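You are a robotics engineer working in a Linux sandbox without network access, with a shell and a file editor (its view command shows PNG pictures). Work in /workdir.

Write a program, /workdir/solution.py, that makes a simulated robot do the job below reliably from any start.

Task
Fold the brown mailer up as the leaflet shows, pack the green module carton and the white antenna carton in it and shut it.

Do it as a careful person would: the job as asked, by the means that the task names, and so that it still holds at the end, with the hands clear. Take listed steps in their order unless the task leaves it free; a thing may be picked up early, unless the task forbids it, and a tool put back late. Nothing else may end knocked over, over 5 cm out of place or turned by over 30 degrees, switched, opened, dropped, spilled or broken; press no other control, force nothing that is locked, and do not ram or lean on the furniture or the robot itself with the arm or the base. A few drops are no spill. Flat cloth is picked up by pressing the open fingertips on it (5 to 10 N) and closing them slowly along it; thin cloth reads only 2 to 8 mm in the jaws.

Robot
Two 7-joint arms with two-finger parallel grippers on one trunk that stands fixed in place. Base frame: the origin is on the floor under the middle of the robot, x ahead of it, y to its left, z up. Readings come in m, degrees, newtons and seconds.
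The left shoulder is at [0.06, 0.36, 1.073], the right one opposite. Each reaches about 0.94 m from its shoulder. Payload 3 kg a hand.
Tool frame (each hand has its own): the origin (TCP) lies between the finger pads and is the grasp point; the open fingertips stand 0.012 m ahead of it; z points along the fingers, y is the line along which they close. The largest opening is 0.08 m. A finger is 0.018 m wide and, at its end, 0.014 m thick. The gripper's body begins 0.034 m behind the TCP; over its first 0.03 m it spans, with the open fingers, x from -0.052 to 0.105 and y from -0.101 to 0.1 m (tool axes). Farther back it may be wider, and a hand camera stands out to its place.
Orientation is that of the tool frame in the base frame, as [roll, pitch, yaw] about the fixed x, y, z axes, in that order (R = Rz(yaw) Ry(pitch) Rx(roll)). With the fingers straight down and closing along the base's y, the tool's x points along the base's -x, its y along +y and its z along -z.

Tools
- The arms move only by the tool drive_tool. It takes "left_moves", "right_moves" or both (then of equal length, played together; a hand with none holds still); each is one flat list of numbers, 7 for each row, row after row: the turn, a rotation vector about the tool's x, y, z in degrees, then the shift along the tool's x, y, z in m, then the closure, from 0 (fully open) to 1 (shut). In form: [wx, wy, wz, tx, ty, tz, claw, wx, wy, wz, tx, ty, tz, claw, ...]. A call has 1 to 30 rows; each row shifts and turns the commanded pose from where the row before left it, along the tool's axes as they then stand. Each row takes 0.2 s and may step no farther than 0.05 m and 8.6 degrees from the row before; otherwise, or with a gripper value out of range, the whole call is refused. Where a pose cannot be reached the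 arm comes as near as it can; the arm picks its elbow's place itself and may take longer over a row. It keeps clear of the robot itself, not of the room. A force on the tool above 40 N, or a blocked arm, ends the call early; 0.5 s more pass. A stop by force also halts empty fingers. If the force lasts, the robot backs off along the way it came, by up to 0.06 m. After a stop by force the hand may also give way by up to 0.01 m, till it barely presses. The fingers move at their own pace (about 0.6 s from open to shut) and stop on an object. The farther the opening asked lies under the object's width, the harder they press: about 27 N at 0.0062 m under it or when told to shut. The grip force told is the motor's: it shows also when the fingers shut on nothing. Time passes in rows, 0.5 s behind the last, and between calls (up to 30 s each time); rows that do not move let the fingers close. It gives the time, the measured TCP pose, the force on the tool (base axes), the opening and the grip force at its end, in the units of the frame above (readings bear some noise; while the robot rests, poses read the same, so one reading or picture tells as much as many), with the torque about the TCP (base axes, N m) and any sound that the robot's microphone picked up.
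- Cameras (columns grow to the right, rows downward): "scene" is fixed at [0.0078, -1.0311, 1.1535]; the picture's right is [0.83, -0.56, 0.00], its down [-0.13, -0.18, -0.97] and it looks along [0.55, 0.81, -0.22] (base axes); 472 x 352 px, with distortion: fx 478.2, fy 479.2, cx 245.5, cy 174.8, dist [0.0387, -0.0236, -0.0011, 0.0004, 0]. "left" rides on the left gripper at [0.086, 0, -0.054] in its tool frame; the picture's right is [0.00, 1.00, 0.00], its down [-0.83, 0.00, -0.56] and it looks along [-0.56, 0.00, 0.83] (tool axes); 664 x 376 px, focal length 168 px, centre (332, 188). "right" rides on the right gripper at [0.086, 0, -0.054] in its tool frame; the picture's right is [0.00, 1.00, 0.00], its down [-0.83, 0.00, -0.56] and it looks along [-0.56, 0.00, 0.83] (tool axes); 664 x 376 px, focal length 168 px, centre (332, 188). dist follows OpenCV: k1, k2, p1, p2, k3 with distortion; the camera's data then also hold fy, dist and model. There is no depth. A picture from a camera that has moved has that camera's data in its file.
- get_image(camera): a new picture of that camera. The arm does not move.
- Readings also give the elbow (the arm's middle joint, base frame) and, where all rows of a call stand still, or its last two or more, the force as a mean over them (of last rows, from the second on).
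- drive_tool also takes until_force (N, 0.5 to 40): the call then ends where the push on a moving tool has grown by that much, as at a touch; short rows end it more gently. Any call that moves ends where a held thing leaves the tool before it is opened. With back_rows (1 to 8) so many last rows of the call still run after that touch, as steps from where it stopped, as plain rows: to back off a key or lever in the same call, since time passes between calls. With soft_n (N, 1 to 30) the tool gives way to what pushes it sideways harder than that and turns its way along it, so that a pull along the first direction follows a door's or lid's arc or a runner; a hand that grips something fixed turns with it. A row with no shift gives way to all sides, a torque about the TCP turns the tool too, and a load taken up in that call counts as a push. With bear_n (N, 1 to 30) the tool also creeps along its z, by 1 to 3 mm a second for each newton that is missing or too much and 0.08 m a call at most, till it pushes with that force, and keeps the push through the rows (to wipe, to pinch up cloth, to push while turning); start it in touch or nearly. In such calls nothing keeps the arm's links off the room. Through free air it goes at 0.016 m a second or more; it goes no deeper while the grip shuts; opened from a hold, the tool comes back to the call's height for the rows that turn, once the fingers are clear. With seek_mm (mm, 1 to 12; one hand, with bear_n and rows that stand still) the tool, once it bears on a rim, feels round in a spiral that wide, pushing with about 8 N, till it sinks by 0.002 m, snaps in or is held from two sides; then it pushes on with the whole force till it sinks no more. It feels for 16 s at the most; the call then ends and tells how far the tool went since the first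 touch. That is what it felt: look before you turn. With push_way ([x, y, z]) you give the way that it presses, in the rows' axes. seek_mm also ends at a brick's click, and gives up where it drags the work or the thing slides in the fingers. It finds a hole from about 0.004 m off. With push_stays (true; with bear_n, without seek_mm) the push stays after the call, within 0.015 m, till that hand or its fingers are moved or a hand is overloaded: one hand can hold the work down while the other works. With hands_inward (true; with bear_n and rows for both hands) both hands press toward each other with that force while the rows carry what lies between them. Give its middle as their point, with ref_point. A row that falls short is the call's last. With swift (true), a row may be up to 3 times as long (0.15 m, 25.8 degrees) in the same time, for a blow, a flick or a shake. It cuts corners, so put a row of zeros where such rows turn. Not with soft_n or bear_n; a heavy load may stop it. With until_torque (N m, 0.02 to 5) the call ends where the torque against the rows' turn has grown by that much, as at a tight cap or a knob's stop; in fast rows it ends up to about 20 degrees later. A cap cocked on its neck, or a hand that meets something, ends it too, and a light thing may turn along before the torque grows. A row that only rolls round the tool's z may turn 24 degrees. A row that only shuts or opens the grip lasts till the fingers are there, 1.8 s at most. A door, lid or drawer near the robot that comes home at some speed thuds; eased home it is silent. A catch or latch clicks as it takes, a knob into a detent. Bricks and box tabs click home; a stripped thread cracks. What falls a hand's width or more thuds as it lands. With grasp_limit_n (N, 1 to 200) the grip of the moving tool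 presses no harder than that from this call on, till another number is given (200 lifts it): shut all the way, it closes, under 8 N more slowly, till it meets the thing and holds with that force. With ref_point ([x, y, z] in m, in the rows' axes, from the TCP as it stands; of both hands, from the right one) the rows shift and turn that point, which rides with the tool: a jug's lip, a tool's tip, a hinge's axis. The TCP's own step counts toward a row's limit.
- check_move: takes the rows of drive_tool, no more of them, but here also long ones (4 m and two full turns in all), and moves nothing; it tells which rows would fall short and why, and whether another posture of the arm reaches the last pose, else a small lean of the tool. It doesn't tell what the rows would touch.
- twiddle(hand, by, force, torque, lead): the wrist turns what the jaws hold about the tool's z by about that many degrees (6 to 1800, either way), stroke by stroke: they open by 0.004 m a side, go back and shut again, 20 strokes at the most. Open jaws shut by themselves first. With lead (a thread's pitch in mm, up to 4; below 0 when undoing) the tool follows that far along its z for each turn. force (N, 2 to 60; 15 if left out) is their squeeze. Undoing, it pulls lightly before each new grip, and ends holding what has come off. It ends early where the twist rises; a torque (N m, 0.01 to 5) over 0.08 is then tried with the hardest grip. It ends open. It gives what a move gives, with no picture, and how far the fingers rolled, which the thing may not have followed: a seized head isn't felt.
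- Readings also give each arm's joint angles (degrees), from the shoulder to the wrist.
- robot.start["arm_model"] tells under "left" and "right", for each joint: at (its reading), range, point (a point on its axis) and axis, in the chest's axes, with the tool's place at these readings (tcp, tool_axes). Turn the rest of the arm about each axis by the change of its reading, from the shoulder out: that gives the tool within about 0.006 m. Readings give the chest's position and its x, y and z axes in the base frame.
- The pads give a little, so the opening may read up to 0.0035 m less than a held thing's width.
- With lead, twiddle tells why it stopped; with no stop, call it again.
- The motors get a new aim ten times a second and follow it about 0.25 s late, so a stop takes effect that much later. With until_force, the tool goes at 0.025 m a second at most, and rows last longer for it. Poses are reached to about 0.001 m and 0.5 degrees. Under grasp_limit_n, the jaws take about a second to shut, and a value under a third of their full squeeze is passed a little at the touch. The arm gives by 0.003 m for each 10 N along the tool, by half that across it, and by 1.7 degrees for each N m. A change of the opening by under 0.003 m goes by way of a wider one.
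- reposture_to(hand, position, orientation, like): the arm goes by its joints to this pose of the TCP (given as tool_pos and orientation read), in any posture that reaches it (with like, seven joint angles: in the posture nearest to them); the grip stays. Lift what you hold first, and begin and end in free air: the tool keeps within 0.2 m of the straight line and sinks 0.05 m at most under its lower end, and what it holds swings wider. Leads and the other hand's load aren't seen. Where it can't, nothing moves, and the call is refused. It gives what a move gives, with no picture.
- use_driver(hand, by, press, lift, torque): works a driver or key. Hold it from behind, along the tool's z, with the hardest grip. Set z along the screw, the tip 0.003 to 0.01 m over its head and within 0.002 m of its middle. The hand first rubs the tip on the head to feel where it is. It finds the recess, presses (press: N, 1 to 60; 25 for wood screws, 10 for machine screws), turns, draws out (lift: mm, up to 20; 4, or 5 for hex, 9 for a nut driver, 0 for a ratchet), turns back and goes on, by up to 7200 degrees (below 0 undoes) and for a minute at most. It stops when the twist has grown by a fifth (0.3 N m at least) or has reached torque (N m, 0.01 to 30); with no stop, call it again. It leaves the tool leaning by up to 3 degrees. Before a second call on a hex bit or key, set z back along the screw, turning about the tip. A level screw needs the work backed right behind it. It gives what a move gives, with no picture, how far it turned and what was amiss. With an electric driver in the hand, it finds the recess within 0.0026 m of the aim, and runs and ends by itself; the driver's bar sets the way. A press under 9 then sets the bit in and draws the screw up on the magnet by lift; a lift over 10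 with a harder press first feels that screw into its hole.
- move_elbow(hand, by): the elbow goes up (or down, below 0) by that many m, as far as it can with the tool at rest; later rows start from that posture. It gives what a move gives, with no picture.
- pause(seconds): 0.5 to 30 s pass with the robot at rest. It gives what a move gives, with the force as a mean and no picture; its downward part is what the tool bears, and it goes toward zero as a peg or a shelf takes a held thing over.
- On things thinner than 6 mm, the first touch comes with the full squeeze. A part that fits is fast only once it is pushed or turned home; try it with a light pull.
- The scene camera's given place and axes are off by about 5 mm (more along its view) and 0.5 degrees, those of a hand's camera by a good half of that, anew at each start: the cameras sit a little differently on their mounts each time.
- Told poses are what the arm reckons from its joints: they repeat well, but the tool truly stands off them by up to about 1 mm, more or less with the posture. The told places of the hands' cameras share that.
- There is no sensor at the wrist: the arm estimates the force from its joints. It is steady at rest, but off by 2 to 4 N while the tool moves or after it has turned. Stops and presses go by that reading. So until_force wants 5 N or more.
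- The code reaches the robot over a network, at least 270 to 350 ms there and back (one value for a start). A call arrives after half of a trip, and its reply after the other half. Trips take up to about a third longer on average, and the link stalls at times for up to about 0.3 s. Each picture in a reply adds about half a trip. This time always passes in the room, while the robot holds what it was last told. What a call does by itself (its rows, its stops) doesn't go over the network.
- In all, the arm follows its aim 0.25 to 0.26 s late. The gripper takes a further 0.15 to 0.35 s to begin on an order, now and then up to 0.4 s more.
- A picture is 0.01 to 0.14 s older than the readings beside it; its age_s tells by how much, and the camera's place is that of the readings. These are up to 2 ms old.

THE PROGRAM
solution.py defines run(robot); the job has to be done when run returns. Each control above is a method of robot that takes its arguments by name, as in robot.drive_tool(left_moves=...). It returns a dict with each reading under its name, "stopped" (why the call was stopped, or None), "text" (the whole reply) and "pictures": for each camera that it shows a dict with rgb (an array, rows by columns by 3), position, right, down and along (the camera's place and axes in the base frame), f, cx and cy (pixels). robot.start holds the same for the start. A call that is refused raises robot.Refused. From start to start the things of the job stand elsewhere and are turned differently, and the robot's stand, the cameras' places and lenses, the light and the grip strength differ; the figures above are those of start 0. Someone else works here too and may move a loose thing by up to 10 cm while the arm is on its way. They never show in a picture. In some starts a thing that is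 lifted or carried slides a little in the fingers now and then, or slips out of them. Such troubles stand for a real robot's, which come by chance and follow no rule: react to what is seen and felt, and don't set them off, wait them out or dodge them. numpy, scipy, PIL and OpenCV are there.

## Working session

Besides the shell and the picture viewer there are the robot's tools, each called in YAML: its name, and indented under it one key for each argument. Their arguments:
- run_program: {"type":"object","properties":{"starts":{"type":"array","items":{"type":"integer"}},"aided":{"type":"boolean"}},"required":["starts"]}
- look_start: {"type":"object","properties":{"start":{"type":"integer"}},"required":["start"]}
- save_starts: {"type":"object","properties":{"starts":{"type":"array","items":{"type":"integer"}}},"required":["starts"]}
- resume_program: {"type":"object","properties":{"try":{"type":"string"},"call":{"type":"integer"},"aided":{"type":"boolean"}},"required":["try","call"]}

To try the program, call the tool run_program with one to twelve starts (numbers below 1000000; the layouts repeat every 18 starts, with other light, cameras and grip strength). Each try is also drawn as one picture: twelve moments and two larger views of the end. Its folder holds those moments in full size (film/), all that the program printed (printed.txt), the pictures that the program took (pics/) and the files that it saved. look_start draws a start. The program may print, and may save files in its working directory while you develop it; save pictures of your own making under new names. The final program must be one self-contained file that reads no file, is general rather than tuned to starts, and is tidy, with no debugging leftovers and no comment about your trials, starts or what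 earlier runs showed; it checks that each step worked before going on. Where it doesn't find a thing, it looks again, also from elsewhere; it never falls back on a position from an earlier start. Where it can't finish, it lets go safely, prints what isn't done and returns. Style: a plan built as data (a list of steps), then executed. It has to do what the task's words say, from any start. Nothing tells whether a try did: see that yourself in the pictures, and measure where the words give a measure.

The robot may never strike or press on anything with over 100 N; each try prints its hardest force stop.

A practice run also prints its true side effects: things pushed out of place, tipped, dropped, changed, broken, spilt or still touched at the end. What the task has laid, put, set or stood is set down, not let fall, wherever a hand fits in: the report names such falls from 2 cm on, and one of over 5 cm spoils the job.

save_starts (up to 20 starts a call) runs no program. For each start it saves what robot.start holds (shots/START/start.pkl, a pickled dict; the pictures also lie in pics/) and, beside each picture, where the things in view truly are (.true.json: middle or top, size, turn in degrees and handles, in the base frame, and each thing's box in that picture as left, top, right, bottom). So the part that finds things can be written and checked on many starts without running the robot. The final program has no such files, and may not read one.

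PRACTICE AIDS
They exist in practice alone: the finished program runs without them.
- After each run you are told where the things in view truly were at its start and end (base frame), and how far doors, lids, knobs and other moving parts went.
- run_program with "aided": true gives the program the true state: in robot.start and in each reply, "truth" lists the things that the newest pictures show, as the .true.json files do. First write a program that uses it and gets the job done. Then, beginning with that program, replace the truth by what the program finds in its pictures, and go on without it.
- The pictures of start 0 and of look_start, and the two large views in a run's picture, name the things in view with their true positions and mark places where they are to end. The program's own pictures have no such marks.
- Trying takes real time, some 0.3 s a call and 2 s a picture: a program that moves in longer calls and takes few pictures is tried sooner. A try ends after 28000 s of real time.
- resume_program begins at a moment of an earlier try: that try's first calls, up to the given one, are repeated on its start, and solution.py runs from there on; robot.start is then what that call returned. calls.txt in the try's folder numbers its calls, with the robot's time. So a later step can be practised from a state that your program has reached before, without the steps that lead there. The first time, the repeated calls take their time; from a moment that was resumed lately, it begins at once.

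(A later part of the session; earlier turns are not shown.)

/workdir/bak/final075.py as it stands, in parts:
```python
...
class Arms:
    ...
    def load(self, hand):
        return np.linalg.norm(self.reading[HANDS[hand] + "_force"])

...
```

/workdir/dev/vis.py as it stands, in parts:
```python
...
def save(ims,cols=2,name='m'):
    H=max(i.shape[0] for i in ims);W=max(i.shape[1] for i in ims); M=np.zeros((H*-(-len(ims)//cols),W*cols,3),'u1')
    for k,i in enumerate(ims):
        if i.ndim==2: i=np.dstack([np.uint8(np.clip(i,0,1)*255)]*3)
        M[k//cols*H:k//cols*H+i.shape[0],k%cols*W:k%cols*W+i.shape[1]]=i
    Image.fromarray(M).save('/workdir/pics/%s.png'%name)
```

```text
truly, at the end (base frame, m): brown mailer left wall top middle [0.465, 0.11, 0.804], turned to 90.7 degrees (shut 90.0, open 0.0); blue test plug middle [0.659, 0.455, 0.746], turned 90.0 degrees; brown mailer left outer wall middle [0.465, 0.114, 0.773], turned to 89.6 degrees (shut 90.0, open 0.0); brown mailer left inner wall middle [0.465, 0.107, 0.773], turned to 88.6 degrees (shut 90.0, open 0.0); brown mailer right wall top middle [0.463, -0.08, 0.804], turned to 90.7 degrees (shut 90.0, open 0.0); blue test plug middle [0.659, 0.495, 0.746], turned 90.0 degrees; red test plug middle [0.659, -0.5, 0.746], turned 90.0 degrees; brown mailer right outer wall middle [0.463, -0.083, 0.773], turned to 89.6 degrees (shut 90.0, open 0.0); brown mailer right inner wall middle [0.463, -0.076, 0.773], turned to 88.7 degrees (shut 90.0, open 0.0); grey test plug middle [0.659, 0.515, 0.746], turned 90.0 degrees; grey test plug middle [0.659, 0.555, 0.746], turned 90.0 degrees; brown mailer lid middle [0.464, 0.015, 0.802], turned to 90.8 degrees (shut 90.0, open 0.0); brown mailer back wall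 middle [0.525, 0.015, 0.773], turned to 91.2 degrees (shut 90.0, open 0.0); blue test lead middle [0.78, 0.475, 0.743]; black test plug middle [0.659, 0.575, 0.746], turned 90.0 degrees; red test lead middle [0.781, -0.52, 0.743]
truly, parts that move: brown mailer left inner wall turns from 90 (shut) to 0 (open) degrees: 0 at the start, 0 to 106.8 on the way, 88.6 at the end; brown mailer left wall top turns from 90 (shut) to 0 (open) degrees: 0 at the start, -0.5 to 98.7 on the way, 90.7 at the end; brown mailer right inner wall turns from 90 (shut) to 0 (open) degrees: 0 at the start, 0 to 103.5 on the way, 88.7 at the end; brown mailer left back ear turns from 90 (shut) to 0 (open) degrees: 0 at the start, -46.1 to 170.9 on the way, 89.6 at the end; brown mailer left outer wall turns from 90 (shut) to 0 (open) degrees: 0 at the start, -3.4 to 90.6 on the way, 89.6 at the end; brown mailer right wall top turns from 90 (shut) to 0 (open) degrees: 0 at the start, -0.5 to 98.7 on the way, 90.7 at the end; brown mailer right outer wall turns from 90 (shut) to 0 (open) degrees: 0 at the start, 0 to 90.7 on the way, 89.6 at the end; brown mailer left lid wing turns from 90 (shut) to 0 (open) degrees: 0 at the start, -1.5 to 172 on the way, 97.9 at the end
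The mailer is folded, packed and shut.

start 1012: the program ran to its end; ended at 977 s after 440 calls; force stops 0; side effects: none; picture: runs/075_start1012/film.png
truly, at the start (base frame, m): brown mailer middle [0.577, 0.027, 0.741], turned -69.0 degrees; green module carton middle [0.687, 0.487, 0.749], turned 143.0 degrees; brown mailer inside top [0.581, 0.028, 0.743], turned -69.0 degrees; white antenna carton middle [0.8, -0.237, 0.749], turned 121.0 degrees; brown mailer right inner wall middle [0.648, -0.159, 0.741], turned to 0.0 degrees (shut 90.0, open 0.0); brown mailer right wall top middle [0.636, -0.127, 0.741], turned to 0.0 degrees (shut 90.0, open 0.0); brown mailer right outer wall middle [0.624, -0.095, 0.741], turned to 0.0 degrees (shut 90.0, open 0.0); red test plug middle [0.709, -0.4, 0.746], turned 90.0 degrees; brown mailer right front ear middle [0.535, -0.12, 0.741], turned to -0.0 degrees (shut 90.0, open 0.0); brown mailer left inner wall middle [0.506, 0.213, 0.741], turned to 0.0 degrees (shut 90.0, open 0.0); brown mailer right back ear middle [0.707, -0.055, 0.741], turned to 0.0 degrees (shut 90.0, open 0.0); red test plug middle [0.709, -0.44, 0.746], turned 90.0 degrees; brown mailer left wall top middle [0.519, 0.181, 0.741], turned to 0.0 degrees (shut 90.0, open 0.0); yellow test plug middle [0.709, -0.46, 0.746], turned 90.0 degrees; brown mailer left outer wall middle [0.531, 0.148, 0.741], turned to 0.0 degrees (shut 90.0, open 0.0); brown mailer left back ear middle [0.619, 0.174, 0.741], turned to 0.0 degrees (shut 90.0, open 0.0)
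truly, at the end (base frame, m): red test plug middle [0.709, -0.4, 0.746], turned 90.0 degrees; brown mailer left wall top middle [0.475, 0.097, 0.804], turned to 90.6 degrees (shut 90.0, open 0.0); brown mailer right wall top middle [0.471, -0.093, 0.805], turned to 90.0 degrees (shut 90.0, open 0.0); brown mailer left outer wall middle [0.476, 0.101, 0.773], turned to 89.6 degrees (shut 90.0, open 0.0); red test plug middle [0.709, -0.44, 0.746], turned 90.0 degrees; brown mailer right outer wall middle [0.471, -0.096, 0.773], turned to 89.6 degrees (shut 90.0, open 0.0); brown mailer left inner wall middle [0.475, 0.094, 0.773], turned to 88.8 degrees (shut 90.0, open 0.0); brown mailer right inner wall middle [0.471, -0.089, 0.773], turned to 89.3 degrees (shut 90.0, open 0.0); yellow test plug middle [0.709, -0.46, 0.746], turned 90.0 degrees; yellow test plug middle [0.709, -0.5, 0.746], turned 90.0 degrees; green test plug middle [0.709, -0.52, 0.746], turned 90.0 degrees; brown mailer lid middle [0.474, 0.002, 0.802], turned to 91.1 degrees (shut 90.0, open 0.0); brown mailer back wall middle [0.534, 0.001, 0.773], turned to 91.1 degrees (shut 90.0, open 0.0); blue test plug middle [0.709, 0.555, 0.746], turned 90.0 degrees; red test lead middle [0.831, -0.42, 0.743]; green test plug middle [0.709, -0.56, 0.746], turned 90.0 degrees
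truly, parts that move: brown mailer right inner wall turns from 90 (shut) to 0 (open) degrees: 0 at the start, -0.2 to 108.6 on the way, 89.3 at the end; brown mailer right wall top turns from 90 (shut) to 0 (open) degrees: 0 at the start, -0.6 to 98.6 on the way, 90 at the end; brown mailer right outer wall turns from 90 (shut) to 0 (open) degrees: 0 at the start, 0 to 90.6 on the way, 89.6 at the end; brown mailer right front ear turns from 90 (shut) to 0 (open) degrees: -0 at the start, -48.5 to 172 on the way, 89.5 at the end; brown mailer left inner wall turns from 90 (shut) to 0 (open) degrees: 0 at the start, 0 to 109.6 on the way, 88.8 at the end; brown mailer right back ear turns from 90 (shut) to 0 (open) degrees: 0 at the start, -41.4 to 172 on the way, 89.5 at the end; brown mailer left wall top turns from 90 (shut) to 0 (open) degrees: 0 at the start, -0.5 to 98.7 on the way, 90.6 at the end; brown mailer left outer wall turns from 90 (shut) to 0 (open) degrees: 0 at the start, -3.1 to 90.6 on the way, 89.6 at the end
Trouble in 'pack the green module carton': stopped in row 1 (left hand): the held thing left the tool; the commanded pose is now the measured one
The mailer is folded, packed and shut.

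start 1013: the program ran to its end; ended at 939 s after 429 calls; force stops 0; side effects: none; picture: runs/075_start1013/film.png
truly, at the start (base frame, m): brown mailer middle [0.501, -0.032, 0.741], turned -55.0 degrees; green module carton middle [0.547, 0.277, 0.749], turned 129.0 degrees; brown mailer inside top [0.504, -0.029, 0.743], turned -55.0 degrees; white antenna carton middle [0.629, -0.326, 0.749], turned -32.0 degrees; brown mailer right front ear middle [0.497, -0.184, 0.741], turned to -0.0 degrees (shut 90.0, open 0.0); brown mailer left lid wing middle [0.588, 0.166, 0.741], turned to 0.0 degrees (shut 90.0, open 0.0); brown mailer left back ear middle [0.504, 0.121, 0.741], turned to 0.0 degrees (shut 90.0, open 0.0); brown mailer right inner wall middle [0.616, -0.194, 0.741], turned to 0.0 degrees (shut 90.0, open 0.0); brown mailer right wall top middle [0.596, -0.166, 0.741], turned to 0.0 degrees (shut 90.0, open 0.0); brown mailer right outer wall middle [0.576, -0.137, 0.741], turned to 0.0 degrees (shut 90.0, open 0.0); brown mailer lid middle [0.651, 0.075, 0.741], turned to -0.0 degrees (shut 90.0, open 0.0); brown mailer left outer wall middle [0.425, 0.074, 0.741], turned to 0.0 degrees (shut 90.0, open 0.0); brown mailer back wall middle [0.577, 0.022, 0.741], turned to -0.0 degrees (shut 90.0, open 0.0); brown mailer left wall top middle [0.405, 0.103, 0.741], turned to 0.0 degrees (shut 90.0, open 0.0); brown mailer left inner wall middle [0.385, 0.131, 0.741], turned to 0.0 degrees (shut 90.0, open 0.0); brown mailer front wall middle [0.425, -0.085, 0.741], turned to 0.0 degrees (shut 90.0, open 0.0)
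truly, at the end (base frame, m): brown mailer middle [0.468, -0.02, 0.741], turned -89.0 degrees; blue test plug middle [0.609, 0.405, 0.746], turned 90.0 degrees; blue test plug middle [0.609, 0.445, 0.746], turned 90.0 degrees; brown mailer right wall top middle [0.47, -0.115, 0.805], turned to 89.0 degrees (shut 90.0, open 0.0); grey test plug middle [0.609, 0.465, 0.746], turned 90.0 degrees; brown mailer right outer wall middle [0.47, -0.118, 0.773], turned to 89.6 degrees (shut 90.0, open 0.0); grey test plug middle [0.609, 0.505, 0.746], turned 90.0 degrees; brown mailer left wall top middle [0.466, 0.075, 0.805], turned to 88.8 degrees (shut 90.0, open 0.0); blue test lead middle [0.73, 0.425, 0.743]; brown mailer left outer wall middle [0.466, 0.079, 0.773], turned to 89.6 degrees (shut 90.0, open 0.0); black test plug middle [0.609, 0.525, 0.746], turned 90.0 degrees; brown mailer left inner wall middle [0.466, 0.071, 0.774], turned to 90.6 degrees (shut 90.0, open 0.0); grey test lead middle [0.73, 0.485, 0.743]; black test plug middle [0.609, 0.565, 0.746], turned 90.0 degrees; brown mailer lid middle [0.469, -0.02, 0.802], turned to 91.1 degrees (shut 90.0, open 0.0); brown mailer back wall middle [0.529, -0.019, 0.773], turned to 91.1 degrees (shut 90.0, open 0.0)
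truly, parts that move: brown mailer right front ear turns from 90 (shut) to 0 (open) degrees: -0 at the start, -49.6 to 172 on the way, 89.5 at the end; brown mailer left lid wing turns from 90 (shut) to 0 (open) degrees: 0 at the start, -1.5 to 171.8 on the way, 98 at the end; brown mailer left back ear turns from 90 (shut) to 0 (open) degrees: 0 at the start, -40.6 to 172 on the way, 89.8 at the end; brown mailer right inner wall turns from 90 (shut) to 0 (open) degrees: 0 at the start, -0.2 to 109.3 on the way, 90.3 at the end; brown mailer right wall top turns from 90 (shut) to 0 (open) degrees: 0 at the start, -0.5 to 99 on the way, 89 at the end; brown mailer right outer wall turns from 90 (shut) to 0 (open) degrees: 0 at the start, 0 to 90.6 on the way, 89.6 at the end; brown mailer lid turns from 90 (shut) to 0 (open) degrees: -0 at the start, -1.3 to 91.1 on the way, 91.1 at the end; brown mailer left outer wall turns from 90 (shut) to 0 (open) degrees: 0 at the start, -2.7 to 90.6 on the way, 89.6 at the end
The mailer is folded, packed and shut.

start 1014: the program ran to its end; ended at 988 s after 428 calls; force stops 0; side effects: none; picture: runs/075_start1014/film.png
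truly, at the start (base frame, m): brown mailer middle [0.65, -0.063, 0.741], turned 161.0 degrees; green module carton middle [0.745, 0.304, 0.749], turned 111.0 degrees; brown mailer inside top [0.648, -0.067, 0.743], turned 161.0 degrees; white antenna carton middle [0.714, -0.39, 0.749], turned 102.0 degrees; brown mailer tuck flap middle [0.561, -0.32, 0.741], turned to -0.0 degrees (shut 90.0, open 0.0); brown mailer right lid wing middle [0.485, -0.203, 0.741], turned to 0.0 degrees (shut 90.0, open 0.0); brown mailer lid middle [0.59, -0.238, 0.741], turned to 0.0 degrees (shut 90.0, open 0.0); brown mailer right front ear middle [0.564, 0.063, 0.741], turned to -0.0 degrees (shut 90.0, open 0.0); brown mailer right back ear middle [0.504, -0.11, 0.741], turned to 0.0 degrees (shut 90.0, open 0.0); brown mailer front wall middle [0.68, 0.025, 0.741], turned to 0.0 degrees (shut 90.0, open 0.0); brown mailer back wall middle [0.619, -0.151, 0.741], turned to -0.0 degrees (shut 90.0, open 0.0); brown mailer right outer wall middle [0.527, -0.021, 0.741], turned to 0.0 degrees (shut 90.0, open 0.0); brown mailer left lid wing middle [0.694, -0.274, 0.741], turned to 0.0 degrees (shut 90.0, open 0.0); brown mailer right wall top middle [0.494, -0.009, 0.741], turned to 0.0 degrees (shut 90.0, open 0.0); brown mailer right inner wall middle [0.461, 0.002, 0.741], turned to 0.0 degrees (shut 90.0, open 0.0); brown mailer left back ear middle [0.736, -0.19, 0.741], turned to 0.0 degrees (shut 90.0, open 0.0)
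truly, at the end (base frame, m): brown mailer left wall top middle [0.469, 0.114, 0.805], turned to 89.1 degrees (shut 90.0, open 0.0); blue test plug middle [0.709, 0.405, 0.746], turned 90.0 degrees; brown mailer left outer wall middle [0.469, 0.117, 0.773], turned to 89.6 degrees (shut 90.0, open 0.0); brown mailer left inner wall middle [0.469, 0.11, 0.774], turned to 90.3 degrees (shut 90.0, open 0.0); blue test plug middle [0.709, 0.445, 0.746], turned 90.0 degrees; brown mailer right wall top middle [0.465, -0.076, 0.805], turned to 89.7 degrees (shut 90.0, open 0.0); grey test plug middle [0.709, 0.465, 0.746], turned 90.0 degrees; brown mailer right outer wall middle [0.465, -0.08, 0.773], turned to 89.6 degrees (shut 90.0, open 0.0); brown mailer right inner wall middle [0.466, -0.073, 0.774], turned to 89.7 degrees (shut 90.0, open 0.0); grey test plug middle [0.709, 0.505, 0.746], turned 90.0 degrees; black test plug middle [0.709, 0.525, 0.746], turned 90.0 degrees; brown mailer lid middle [0.467, 0.019, 0.802], turned to 91.0 degrees (shut 90.0, open 0.0); brown mailer back wall middle [0.528, 0.018, 0.773], turned to 91.2 degrees (shut 90.0, open 0.0); red test plug middle [0.709, -0.55, 0.746], turned 90.0 degrees; blue test lead middle [0.83, 0.425, 0.743]; black test plug middle [0.709, 0.565, 0.746], turned 90.0 degrees
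truly, parts that move: brown mailer tuck flap turns from 90 (shut) to 0 (open) degrees: -0 at the start, -1.4 to 112.5 on the way, 88.6 at the end; brown mailer right lid wing turns from 90 (shut) to 0 (open) degrees: 0 at the start, -1.5 to 171.2 on the way, 98.1 at the end; brown mailer lid turns from 90 (shut) to 0 (open) degrees: 0 at the start, -1 to 91 on the way, 91 at the end; brown mailer right front ear turns from 90 (shut) to 0 (open) degrees: -0 at the start, -48.9 to 172 on the way, 89.5 at the end; brown mailer right back ear turns from 90 (shut) to 0 (open) degrees: 0 at the start, -42.9 to 172 on the way, 89.5 at the end; brown mailer front wall turns from 90 (shut) to 0 (open) degrees: 0 at the start, -3 to 153.5 on the way, 89.1 at the end; brown mailer back wall turns from 90 (shut) to 0 (open) degrees: -0 at the start, -0.2 to 151.7 on the way, 91.2 at the end; brown mailer right outer wall turns from 90 (shut) to 0 (open) degrees: 0 at the start, -0.1 to 90.6 on the way, 89.6 at the end
The mailer is folded, packed and shut.

start 1015: the program ran to its end; ended at 980 s after 440 calls; force stops 1, the hardest at 40 N; side effects: none; picture: runs/075_start1015/film.png
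truly, at the start (base frame, m): brown mailer middle [0.639, -0.016, 0.741], turned 59.0 degrees; green module carton middle [0.729, 0.291, 0.749], turned 126.0 degrees; brown mailer inside top [0.635, -0.014, 0.743], turned 59.0 degrees; white antenna carton middle [0.777, -0.305, 0.749], turned -127.0 degrees; brown mailer right lid wing middle [0.535, 0.174, 0.741], turned to 0.0 degrees (shut 90.0, open 0.0); brown mailer right back ear middle [0.622, 0.136, 0.741], turned to 0.0 degrees (shut 90.0, open 0.0); brown mailer lid middle [0.48, 0.078, 0.741], turned to 0.0 degrees (shut 90.0, open 0.0); brown mailer back wall middle [0.558, 0.032, 0.741], turned to -0.0 degrees (shut 90.0, open 0.0); brown mailer tuck flap middle [0.404, 0.123, 0.741], turned to -0.0 degrees (shut 90.0, open 0.0); brown mailer left inner wall middle [0.537, -0.187, 0.741], turned to 0.0 degrees (shut 90.0, open 0.0); brown mailer right outer wall middle [0.705, 0.096, 0.741], turned to 0.0 degrees (shut 90.0, open 0.0); brown mailer right wall top middle [0.722, 0.126, 0.741], turned to 0.0 degrees (shut 90.0, open 0.0); brown mailer left wall top middle [0.555, -0.158, 0.741], turned to 0.0 degrees (shut 90.0, open 0.0); brown mailer right inner wall middle [0.74, 0.156, 0.741], turned to 0.0 degrees (shut 90.0, open 0.0); brown mailer left outer wall middle [0.573, -0.128, 0.741], turned to 0.0 degrees (shut 90.0, open 0.0); brown mailer left front ear middle [0.655, -0.168, 0.741], turned to -0.0 degrees (shut 90.0, open 0.0)
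truly, at the end (base frame, m): brown mailer right wall top middle [0.472, -0.11, 0.805], turned to 90.0 degrees (shut 90.0, open 0.0); brown mailer right outer wall middle [0.472, -0.113, 0.773], turned to 89.6 degrees (shut 90.0, open 0.0); brown mailer left wall top middle [0.467, 0.08, 0.805], turned to 88.7 degrees (shut 90.0, open 0.0); brown mailer left outer wall middle [0.467, 0.084, 0.773], turned to 89.6 degrees (shut 90.0, open 0.0); brown mailer left inner wall middle [0.467, 0.077, 0.774], turned to 90.6 degrees (shut 90.0, open 0.0); brown mailer lid middle [0.47, -0.015, 0.802], turned to 91.1 degrees (shut 90.0, open 0.0); brown mailer back wall middle [0.53, -0.013, 0.773], turned to 91.1 degrees (shut 90.0, open 0.0); red test plug middle [0.709, -0.55, 0.746], turned 90.0 degrees; blue test lead middle [0.83, 0.425, 0.743]; brown mailer front wall middle [0.407, -0.016, 0.773], turned to 89.2 degrees (shut 90.0, open 0.0); red test plug middle [0.709, -0.59, 0.746], turned 90.0 degrees; yellow test plug middle [0.709, -0.61, 0.746], turned 90.0 degrees; brown test plug middle [0.709, 0.625, 0.746], turned 90.0 degrees; black test lead middle [0.83, 0.545, 0.743]; yellow test plug middle [0.709, -0.65, 0.746], turned 90.0 degrees; red test lead middle [0.831, -0.57, 0.743]
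truly, parts that move: brown mailer right lid wing turns from 90 (shut) to 0 (open) degrees: 0 at the start, -1.5 to 172 on the way, 98.5 at the end; brown mailer right back ear turns from 90 (shut) to 0 (open) degrees: 0 at the start, -45.6 to 172 on the way, 89.5 at the end; brown mailer lid turns from 90 (shut) to 0 (open) degrees: 0 at the start, -0.8 to 91.2 on the way, 91.1 at the end; brown mailer back wall turns from 90 (shut) to 0 (open) degrees: -0 at the start, -0.2 to 152.4 on the way, 91.1 at the end; brown mailer tuck flap turns from 90 (shut) to 0 (open) degrees: -0 at the start, -1.7 to 110.5 on the way, 88.4 at the end; brown mailer left inner wall turns from 90 (shut) to 0 (open) degrees: 0 at the start, 0 to 109.6 on the way, 90.6 at the end; brown mailer right outer wall turns from 90 (shut) to 0 (open) degrees: 0 at the start, 0 to 90.6 on the way, 89.6 at the end; brown mailer right wall top turns from 90 (shut) to 0 (open) degrees: 0 at the start, -0.6 to 98.8 on the way, 90 at the end
Trouble in 'pack the green module carton': stopped in row 10 (left hand): the held thing left the tool; the commanded pose is now the measured one
The mailer is folded, packed and shut.

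start 1016: the program ran to its end; ended at 1044 s after 465 calls; force stops 1, the hardest at 40 N; side effects: none; picture: runs/075_start1016/film.png
truly, at the start (base frame, m): brown mailer middle [0.656, -0.016, 0.741], turned 48.0 degrees; green module carton middle [0.647, 0.475, 0.749], turned -102.0 degrees; brown mailer inside top [0.653, -0.014, 0.743], turned 48.0 degrees; white antenna carton middle [0.671, -0.29, 0.749], turned -129.0 degrees; brown mailer right lid wing middle [0.592, 0.19, 0.741], turned to 0.0 degrees (shut 90.0, open 0.0); brown mailer right back ear middle [0.67, 0.136, 0.741], turned to 0.0 degrees (shut 90.0, open 0.0); brown mailer left inner wall middle [0.524, -0.165, 0.741], turned to 0.0 degrees (shut 90.0, open 0.0); brown mailer left wall top middle [0.546, -0.139, 0.741], turned to 0.0 degrees (shut 90.0, open 0.0); brown mailer lid middle [0.519, 0.107, 0.741], turned to 0.0 degrees (shut 90.0, open 0.0); brown mailer tuck flap middle [0.454, 0.165, 0.741], turned to -0.0 degrees (shut 90.0, open 0.0); brown mailer left outer wall middle [0.57, -0.113, 0.741], turned to 0.0 degrees (shut 90.0, open 0.0); brown mailer right wall top middle [0.766, 0.107, 0.741], turned to 0.0 degrees (shut 90.0, open 0.0); brown mailer right inner wall middle [0.789, 0.132, 0.741], turned to 0.0 degrees (shut 90.0, open 0.0); brown mailer back wall middle [0.587, 0.046, 0.741], turned to -0.0 degrees (shut 90.0, open 0.0); brown mailer right outer wall middle [0.743, 0.081, 0.741], turned to 0.0 degrees (shut 90.0, open 0.0); brown mailer left front ear middle [0.643, -0.169, 0.741], turned to -0.0 degrees (shut 90.0, open 0.0)
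truly, at the end (base frame, m): brown mailer middle [0.468, -0.02, 0.741], turned -87.0 degrees; red test plug middle [0.659, -0.4, 0.746], turned 90.0 degrees; brown mailer right wall top middle [0.474, -0.115, 0.805], turned to 89.8 degrees (shut 90.0, open 0.0); brown mailer right outer wall middle [0.474, -0.119, 0.773], turned to 89.6 degrees (shut 90.0, open 0.0); brown mailer right inner wall middle [0.473, -0.112, 0.774], turned to 89.6 degrees (shut 90.0, open 0.0); brown mailer left wall top middle [0.463, 0.075, 0.805], turned to 89.9 degrees (shut 90.0, open 0.0); brown mailer left outer wall middle [0.463, 0.078, 0.773], turned to 89.6 degrees (shut 90.0, open 0.0); brown mailer left inner wall middle [0.464, 0.071, 0.774], turned to 89.4 degrees (shut 90.0, open 0.0); red test lead middle [0.781, -0.42, 0.743]; brown mailer lid middle [0.469, -0.02, 0.802], turned to 91.0 degrees (shut 90.0, open 0.0); blue test plug middle [0.659, 0.555, 0.746], turned 90.0 degrees; brown mailer back wall middle [0.529, -0.017, 0.773], turned to 91.2 degrees (shut 90.0, open 0.0); yellow test lead middle [0.781, -0.48, 0.743]; brown mailer front wall middle [0.407, -0.024, 0.773], turned to 89.1 degrees (shut 90.0, open 0.0); blue test plug middle [0.659, 0.595, 0.746], turned 90.0 degrees; green test lead middle [0.781, -0.54, 0.743]
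truly, parts that move: brown mailer right lid wing turns from 90 (shut) to 0 (open) degrees: 0 at the start, -1.5 to 172 on the way, 98.9 at the end; brown mailer right back ear turns from 90 (shut) to 0 (open) degrees: 0 at the start, -43.9 to 172 on the way, 89.5 at the end; brown mailer left inner wall turns from 90 (shut) to 0 (open) degrees: 0 at the start, 0 to 109.1 on the way, 89.4 at the end; brown mailer left wall top turns from 90 (shut) to 0 (open) degrees: 0 at the start, -0.6 to 98.8 on the way, 89.9 at the end; brown mailer lid turns from 90 (shut) to 0 (open) degrees: 0 at the start, -2.3 to 91 on the way, 91 at the end; brown mailer tuck flap turns from 90 (shut) to 0 (open) degrees: -0 at the start, -2.2 to 112.1 on the way, 88.6 at the end; brown mailer left outer wall turns from 90 (shut) to 0 (open) degrees: 0 at the start, -4.3 to 90.6 on the way, 89.6 at the end; brown mailer right wall top turns from 90 (shut) to 0 (open) degrees: 0 at the start, -0.5 to 98.8 on the way, 89.8 at the end
Trouble in 'fold the left back ear': the panel stands at 30 degrees
The mailer is folded, packed and shut.

start 1017: the program ran to its end; ended at 1032 s after 460 calls; force stops 0; side effects: none; picture: runs/075_start1017/film.png
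truly, at the start (base frame, m): brown mailer middle [0.63, -0.004, 0.741], turned 91.0 degrees; green module carton middle [0.492, 0.286, 0.749], turned -90.0 degrees; brown mailer inside top [0.626, -0.004, 0.743], turned 91.0 degrees; white antenna carton middle [0.707, -0.391, 0.749], turned 34.0 degrees; brown mailer right inner wall middle [0.625, 0.195, 0.741], turned to 0.0 degrees (shut 90.0, open 0.0); brown mailer left inner wall middle [0.635, -0.203, 0.741], turned to 0.0 degrees (shut 90.0, open 0.0); brown mailer right wall top middle [0.626, 0.161, 0.741], turned to 0.0 degrees (shut 90.0, open 0.0); brown mailer left wall top middle [0.634, -0.169, 0.741], turned to 0.0 degrees (shut 90.0, open 0.0); blue test plug middle [0.609, 0.405, 0.746], turned 90.0 degrees; brown mailer right outer wall middle [0.627, 0.126, 0.741], turned to 0.0 degrees (shut 90.0, open 0.0); brown mailer right front ear middle [0.718, 0.121, 0.741], turned to -0.0 degrees (shut 90.0, open 0.0); brown mailer left outer wall middle [0.633, -0.134, 0.741], turned to 0.0 degrees (shut 90.0, open 0.0); blue test plug middle [0.609, 0.445, 0.746], turned 90.0 degrees; blue test lead middle [0.73, 0.425, 0.743]; brown mailer right back ear middle [0.535, 0.116, 0.741], turned to 0.0 degrees (shut 90.0, open 0.0); brown mailer left back ear middle [0.541, -0.128, 0.741], turned to 0.0 degrees (shut 90.0, open 0.0)
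truly, at the end (base frame, m): blue test plug middle [0.609, 0.405, 0.746], turned 90.0 degrees; blue test plug middle [0.609, 0.445, 0.746], turned 90.0 degrees; grey test plug middle [0.609, 0.465, 0.746], turned 90.0 degrees; brown mailer left wall top middle [0.471, 0.11, 0.805], turned to 88.8 degrees (shut 90.0, open 0.0); brown mailer left outer wall middle [0.471, 0.114, 0.773], turned to 89.6 degrees (shut 90.0, open 0.0); brown mailer left inner wall middle [0.47, 0.107, 0.774], turned to 90.5 degrees (shut 90.0, open 0.0); grey test plug middle [0.609, 0.505, 0.746], turned 90.0 degrees; brown mailer right wall top middle [0.463, -0.08, 0.805], turned to 88.5 degrees (shut 90.0, open 0.0); blue test lead middle [0.73, 0.425, 0.743]; brown mailer right outer wall middle [0.463, -0.083, 0.773], turned to 89.6 degrees (shut 90.0, open 0.0); black test plug middle [0.609, 0.525, 0.746], turned 90.0 degrees; brown mailer right inner wall middle [0.463, -0.076, 0.774], turned to 90.8 degrees (shut 90.0, open 0.0); grey test lead middle [0.73, 0.485, 0.743]; red test plug middle [0.609, -0.55, 0.746], turned 90.0 degrees; black test plug middle [0.609, 0.565, 0.746], turned 90.0 degrees; brown mailer lid middle [0.467, 0.015, 0.802], turned to 91.0 degrees (shut 90.0, open 0.0)
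truly, parts that move: brown mailer right inner wall turns from 90 (shut) to 0 (open) degrees: 0 at the start, -0.1 to 109.8 on the way, 90.8 at the end; brown mailer left inner wall turns from 90 (shut) to 0 (open) degrees: 0 at the start, 0 to 109.8 on the way, 90.5 at the end; brown mailer right wall top turns from 90 (shut) to 0 (open) degrees: 0 at the start, -0.5 to 98.8 on the way, 88.5 at the end; brown mailer left wall top turns from 90 (shut) to 0 (open) degrees: 0 at the start, -0.6 to 98.8 on the way, 88.8 at the end; brown mailer right outer wall turns from 90 (shut) to 0 (open) degrees: 0 at the start, 0 to 90.7 on the way, 89.6 at the end; brown mailer right front ear turns from 90 (shut) to 0 (open) degrees: -0 at the start, -49.1 to 172 on the way, 89.5 at the end; brown mailer left outer wall turns from 90 (shut) to 0 (open) degrees: 0 at the start, -4.2 to 90.6 on the way, 89.6 at the end; brown mailer right back ear turns from 90 (shut) to 0 (open) degrees: 0 at the start, -42.7 to 172 on the way, 89.5 at the end
Trouble in 'pack the green module carton': the green carton is not under the hand
The mailer is folded, packed and shut.
```

```bash
cd /workdir && cat > dev/fin.py <<'E'
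import sys,glob,json,numpy as np
from PIL import Image,ImageDraw
R=sorted(glob.glob('/workdir/runs/%s*'%sys.argv[1])); M=Image.new('RGB',(3*520,220*-(-len(R)//3)))
for k,r in enumerate(R):
    fs=sorted(glob.glob(r+'/pics/*.png'),key=lambda f:int(f.split('/')[-1].split('_')[0]))
    ins=[f for f in fs if 'left' in f and (lambda p:abs(p[1])<.13 and p[0]<.4)(json.load(open(f[:-4]+'.json'))['position'])][-1]
    end=[f for f in fs if 'scene' in f][-1]
    x,y=k%3*520,k//3*220
    M.paste(Image.open(ins).crop((130,90,410,320)).resize((268,220)),(x,y)); M.paste(Image.open(end).crop((120,170,250,285)).resize((250,220),Image.LANCZOS),(x+268,y))
    ImageDraw.Draw(M).text((x+3,y+3),r.split('_')[-1],fill='yellow')
M.save('/workdir/pics/m.png')
E
python3 dev/fin.py 075
```

```text
(no output)
```

View /workdir/pics/m.png

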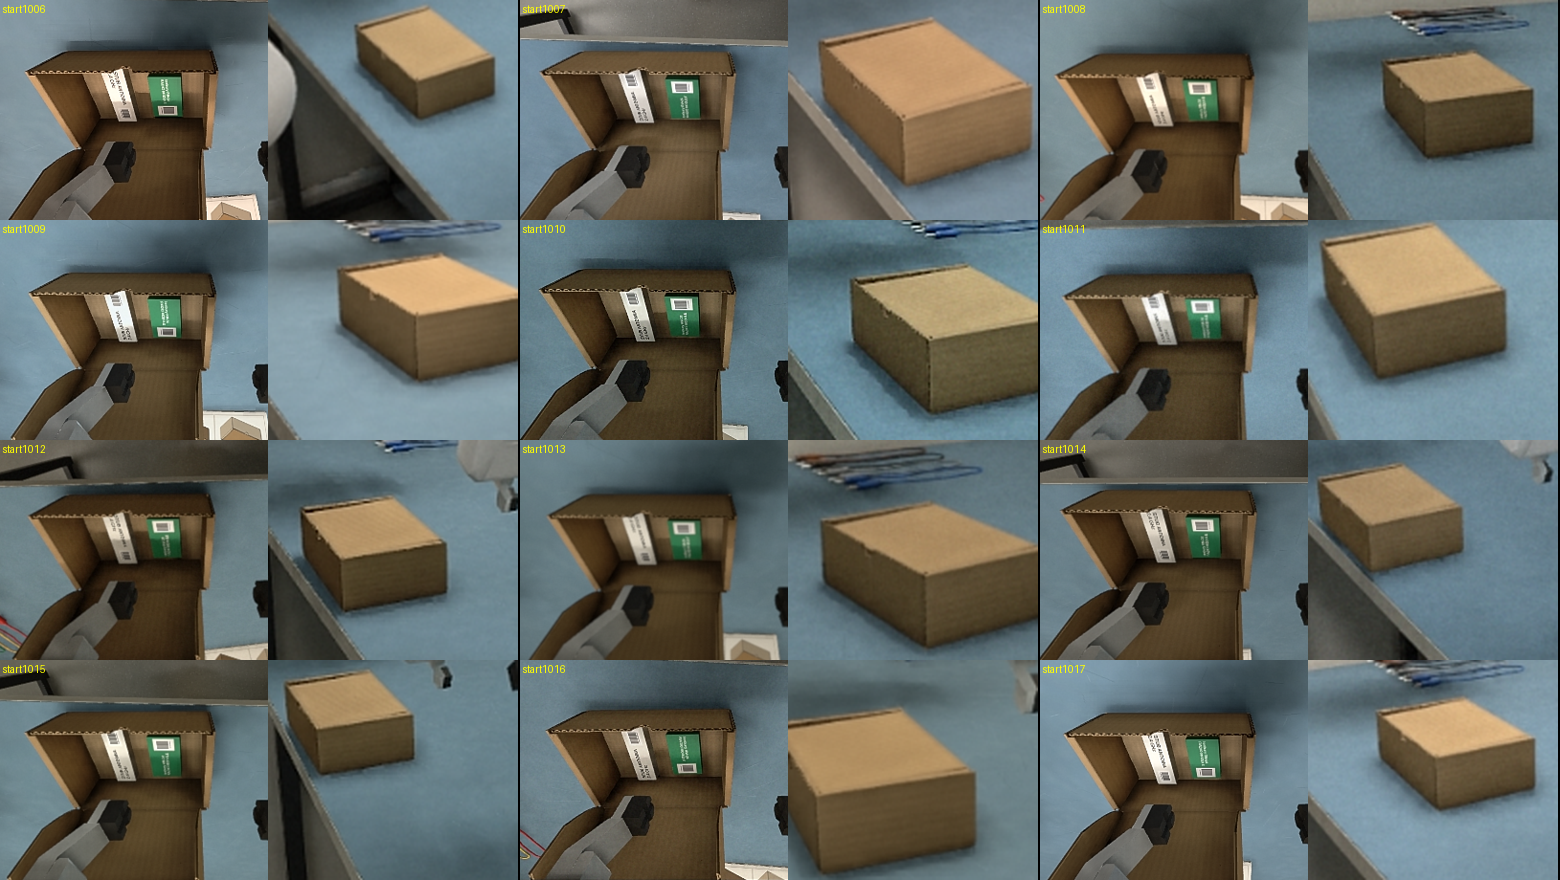

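run_program:
  starts: [1018,1019,1020,1021,1022,1023,2017,2018,2021,2027,2029,2030]

```text
start 1018: the program ran to its end; ended at 945 s after 418 calls; force stops 0; side effects: none; picture: runs/076_start1018/film.png
truly, at the start (base frame, m): brown mailer middle [0.549, 0.049, 0.741], turned -82.0 degrees; green module carton middle [0.723, 0.377, 0.749], turned -56.0 degrees; brown mailer inside top [0.553, 0.049, 0.743], turned -82.0 degrees; white antenna carton middle [0.592, -0.334, 0.749], turned 87.0 degrees; brown mailer left inner wall middle [0.522, 0.246, 0.741], turned to 0.0 degrees (shut 90.0, open 0.0); brown mailer left wall top middle [0.527, 0.212, 0.741], turned to 0.0 degrees (shut 90.0, open 0.0); brown mailer left back ear middle [0.624, 0.182, 0.741], turned to 0.0 degrees (shut 90.0, open 0.0); brown mailer left outer wall middle [0.532, 0.177, 0.741], turned to 0.0 degrees (shut 90.0, open 0.0); brown mailer left lid wing middle [0.718, 0.183, 0.741], turned to 0.0 degrees (shut 90.0, open 0.0); brown mailer left front ear middle [0.442, 0.157, 0.741], turned to -0.0 degrees (shut 90.0, open 0.0); brown mailer back wall middle [0.642, 0.061, 0.741], turned to -0.0 degrees (shut 90.0, open 0.0); blue test plug middle [0.659, 0.455, 0.746], turned 90.0 degrees; brown mailer lid middle [0.732, 0.074, 0.741], turned to -0.0 degrees (shut 90.0, open 0.0); brown mailer front wall middle [0.458, 0.036, 0.741], turned to 0.0 degrees (shut 90.0, open 0.0); brown mailer right inner wall middle [0.577, -0.149, 0.741], turned to 0.0 degrees (shut 90.0, open 0.0); brown mailer right wall top middle [0.572, -0.115, 0.741], turned to 0.0 degrees (shut 90.0, open 0.0)
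truly, at the end (base frame, m): brown mailer left wall top middle [0.486, 0.1, 0.805], turned to 89.6 degrees (shut 90.0, open 0.0); blue test plug middle [0.659, 0.455, 0.746], turned 90.0 degrees; brown mailer right wall top middle [0.477, -0.09, 0.805], turned to 89.4 degrees (shut 90.0, open 0.0); brown mailer left outer wall middle [0.486, 0.103, 0.773], turned to 89.6 degrees (shut 90.0, open 0.0); brown mailer left inner wall middle [0.486, 0.096, 0.774], turned to 89.8 degrees (shut 90.0, open 0.0); brown mailer right outer wall middle [0.477, -0.093, 0.773], turned to 89.6 degrees (shut 90.0, open 0.0); brown mailer right inner wall middle [0.477, -0.086, 0.774], turned to 89.9 degrees (shut 90.0, open 0.0); blue test plug middle [0.659, 0.495, 0.746], turned 90.0 degrees; grey test plug middle [0.659, 0.515, 0.746], turned 90.0 degrees; grey test plug middle [0.659, 0.555, 0.746], turned 90.0 degrees; brown mailer lid middle [0.482, 0.005, 0.803], turned to 90.6 degrees (shut 90.0, open 0.0); blue test lead middle [0.78, 0.475, 0.743]; brown mailer back wall middle [0.542, 0.002, 0.773], turned to 91.2 degrees (shut 90.0, open 0.0); black test plug middle [0.659, 0.575, 0.746], turned 90.0 degrees; red test lead middle [0.781, -0.52, 0.743]; brown mailer front wall middle [0.42, 0.008, 0.773], turned to 89.1 degrees (shut 90.0, open 0.0)
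truly, parts that move: brown mailer left inner wall turns from 90 (shut) to 0 (open) degrees: 0 at the start, 0 to 110.1 on the way, 89.8 at the end; brown mailer left wall top turns from 90 (shut) to 0 (open) degrees: 0 at the start, -0.5 to 98.6 on the way, 89.6 at the end; brown mailer left back ear turns from 90 (shut) to 0 (open) degrees: 0 at the start, -43.4 to 172 on the way, 90 at the end; brown mailer left outer wall turns from 90 (shut) to 0 (open) degrees: 0 at the start, -3.5 to 90.6 on the way, 89.6 at the end; brown mailer left lid wing turns from 90 (shut) to 0 (open) degrees: 0 at the start, -1.5 to 172 on the way, 98.3 at the end; brown mailer left front ear turns from 90 (shut) to 0 (open) degrees: -0 at the start, -47.1 to 172 on the way, 89.5 at the end; brown mailer back wall turns from 90 (shut) to 0 (open) degrees: -0 at the start, -0 to 151.8 on the way, 91.2 at the end; brown mailer lid turns from 90 (shut) to 0 (open) degrees: -0 at the start, -1 to 90.6 on the way, 90.6 at the end
The mailer is folded, packed and shut.

start 1019: the program ran to its end; ended at 1035 s after 460 calls; force stops 0; side effects: none; picture: runs/076_start1019/film.png
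truly, at the start (base frame, m): brown mailer middle [0.557, 0.126, 0.741], turned -152.0 degrees; green module carton middle [0.462, 0.33, 0.749], turned 138.0 degrees; brown mailer inside top [0.559, 0.122, 0.743], turned -152.0 degrees; white antenna carton middle [0.419, -0.148, 0.749], turned -172.0 degrees; blue test plug middle [0.609, 0.505, 0.746], turned 90.0 degrees; brown mailer front wall middle [0.514, 0.208, 0.741], turned to 0.0 degrees (shut 90.0, open 0.0); brown mailer left front ear middle [0.623, 0.264, 0.741], turned to -0.0 degrees (shut 90.0, open 0.0); blue test plug middle [0.609, 0.545, 0.746], turned 90.0 degrees; grey test plug middle [0.609, 0.565, 0.746], turned 90.0 degrees; brown mailer right inner wall middle [0.381, 0.033, 0.741], turned to 0.0 degrees (shut 90.0, open 0.0); brown mailer right wall top middle [0.411, 0.049, 0.741], turned to 0.0 degrees (shut 90.0, open 0.0); brown mailer right back ear middle [0.491, -0.013, 0.741], turned to 0.0 degrees (shut 90.0, open 0.0); brown mailer right outer wall middle [0.442, 0.065, 0.741], turned to 0.0 degrees (shut 90.0, open 0.0); brown mailer right front ear middle [0.406, 0.15, 0.741], turned to -0.0 degrees (shut 90.0, open 0.0); grey test plug middle [0.609, 0.605, 0.746], turned 90.0 degrees; brown mailer right lid wing middle [0.546, -0.09, 0.741], turned to 0.0 degrees (shut 90.0, open 0.0)
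truly, at the end (base frame, m): brown mailer left wall top middle [0.464, 0.113, 0.804], turned to 90.5 degrees (shut 90.0, open 0.0); brown mailer left outer wall middle [0.464, 0.116, 0.773], turned to 89.6 degrees (shut 90.0, open 0.0); brown mailer left inner wall middle [0.464, 0.109, 0.773], turned to 88.9 degrees (shut 90.0, open 0.0); brown mailer right wall top middle [0.466, -0.078, 0.805], turned to 89.0 degrees (shut 90.0, open 0.0); blue test plug middle [0.609, 0.505, 0.746], turned 90.0 degrees; brown mailer right outer wall middle [0.466, -0.081, 0.773], turned to 89.6 degrees (shut 90.0, open 0.0); brown mailer right lid wing middle [0.466, -0.066, 0.779], turned to 97.8 degrees (shut 90.0, open 0.0); red test lead middle [0.731, -0.47, 0.743]; blue test plug middle [0.609, 0.545, 0.746], turned 90.0 degrees; grey test plug middle [0.609, 0.565, 0.746], turned 90.0 degrees; brown mailer back wall middle [0.526, 0.018, 0.773], turned to 91.2 degrees (shut 90.0, open 0.0); brown mailer lid middle [0.465, 0.017, 0.802], turned to 91.0 degrees (shut 90.0, open 0.0); blue test lead middle [0.73, 0.525, 0.743]; yellow test lead middle [0.731, -0.53, 0.743]; grey test plug middle [0.609, 0.605, 0.746], turned 90.0 degrees; brown mailer front wall middle [0.403, 0.017, 0.773], turned to 89.1 degrees (shut 90.0, open 0.0)
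truly, parts that move: brown mailer front wall turns from 90 (shut) to 0 (open) degrees: 0 at the start, 0 to 153 on the way, 89.1 at the end; brown mailer left front ear turns from 90 (shut) to 0 (open) degrees: -0 at the start, -47.1 to 172 on the way, 89.5 at the end; brown mailer right inner wall turns from 90 (shut) to 0 (open) degrees: 0 at the start, -0.1 to 109.5 on the way, 90.4 at the end; brown mailer right wall top turns from 90 (shut) to 0 (open) degrees: 0 at the start, -0.5 to 98.8 on the way, 89 at the end; brown mailer right back ear turns from 90 (shut) to 0 (open) degrees: 0 at the start, -42.7 to 172 on the way, 89.5 at the end; brown mailer right outer wall turns from 90 (shut) to 0 (open) degrees: 0 at the start, 0 to 90.6 on the way, 89.6 at the end; brown mailer right front ear turns from 90 (shut) to 0 (open) degrees: -0 at the start, -47.1 to 172 on the way, 89.5 at the end; brown mailer right lid wing turns from 90 (shut) to 0 (open) degrees: 0 at the start, -1.5 to 172 on the way, 97.8 at the end
Trouble in 'make room': the white carton is not under the hand
The mailer is folded, packed and shut.

start 1020: the program ran to its end; ended at 1056 s after 462 calls; force stops 0; side effects: none; picture: runs/076_start1020/film.png
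truly, at the start (base frame, m): brown mailer middle [0.55, -0.053, 0.741], turned 142.0 degrees; green module carton middle [0.515, 0.259, 0.749], turned 121.0 degrees; brown mailer inside top [0.548, -0.057, 0.743], turned 142.0 degrees; white antenna carton middle [0.465, -0.386, 0.749], turned -27.0 degrees; brown mailer left lid wing middle [0.523, -0.267, 0.741], turned to 0.0 degrees (shut 90.0, open 0.0); brown mailer right front ear middle [0.511, 0.094, 0.741], turned to -0.0 degrees (shut 90.0, open 0.0); brown mailer left back ear middle [0.59, -0.201, 0.741], turned to 0.0 degrees (shut 90.0, open 0.0); brown mailer lid middle [0.436, -0.199, 0.741], turned to 0.0 degrees (shut 90.0, open 0.0); brown mailer back wall middle [0.493, -0.127, 0.741], turned to -0.0 degrees (shut 90.0, open 0.0); brown mailer tuck flap middle [0.382, -0.268, 0.741], turned to -0.0 degrees (shut 90.0, open 0.0); brown mailer right wall top middle [0.421, 0.048, 0.741], turned to 0.0 degrees (shut 90.0, open 0.0); brown mailer right inner wall middle [0.394, 0.07, 0.741], turned to 0.0 degrees (shut 90.0, open 0.0); brown mailer right outer wall middle [0.448, 0.027, 0.741], turned to 0.0 degrees (shut 90.0, open 0.0); brown mailer left outer wall middle [0.652, -0.134, 0.741], turned to 0.0 degrees (shut 90.0, open 0.0); brown mailer front wall middle [0.608, 0.019, 0.741], turned to 0.0 degrees (shut 90.0, open 0.0); brown mailer left wall top middle [0.68, -0.155, 0.741], turned to 0.0 degrees (shut 90.0, open 0.0)
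truly, at the end (base frame, m): blue test plug middle [0.609, 0.455, 0.746], turned 90.0 degrees; brown mailer left wall top middle [0.471, 0.11, 0.805], turned to 90.0 degrees (shut 90.0, open 0.0); brown mailer left outer wall middle [0.471, 0.113, 0.773], turned to 89.6 degrees (shut 90.0, open 0.0); brown mailer left inner wall middle [0.471, 0.106, 0.773], turned to 89.3 degrees (shut 90.0, open 0.0); blue test plug middle [0.609, 0.495, 0.746], turned 90.0 degrees; red test plug middle [0.609, -0.5, 0.746], turned 90.0 degrees; brown mailer right wall top middle [0.468, -0.08, 0.805], turned to 89.5 degrees (shut 90.0, open 0.0); grey test plug middle [0.609, 0.515, 0.746], turned 90.0 degrees; brown mailer right outer wall middle [0.468, -0.084, 0.773], turned to 89.6 degrees (shut 90.0, open 0.0); brown mailer right inner wall middle [0.468, -0.077, 0.774], turned to 89.8 degrees (shut 90.0, open 0.0); red test plug middle [0.609, -0.54, 0.746], turned 90.0 degrees; blue test lead middle [0.73, 0.475, 0.743]; grey test plug middle [0.609, 0.555, 0.746], turned 90.0 degrees; brown mailer lid middle [0.47, 0.015, 0.802], turned to 91.0 degrees (shut 90.0, open 0.0); black test plug middle [0.609, 0.575, 0.746], turned 90.0 degrees; brown mailer back wall middle [0.531, 0.014, 0.773], turned to 91.2 degrees (shut 90.0, open 0.0)
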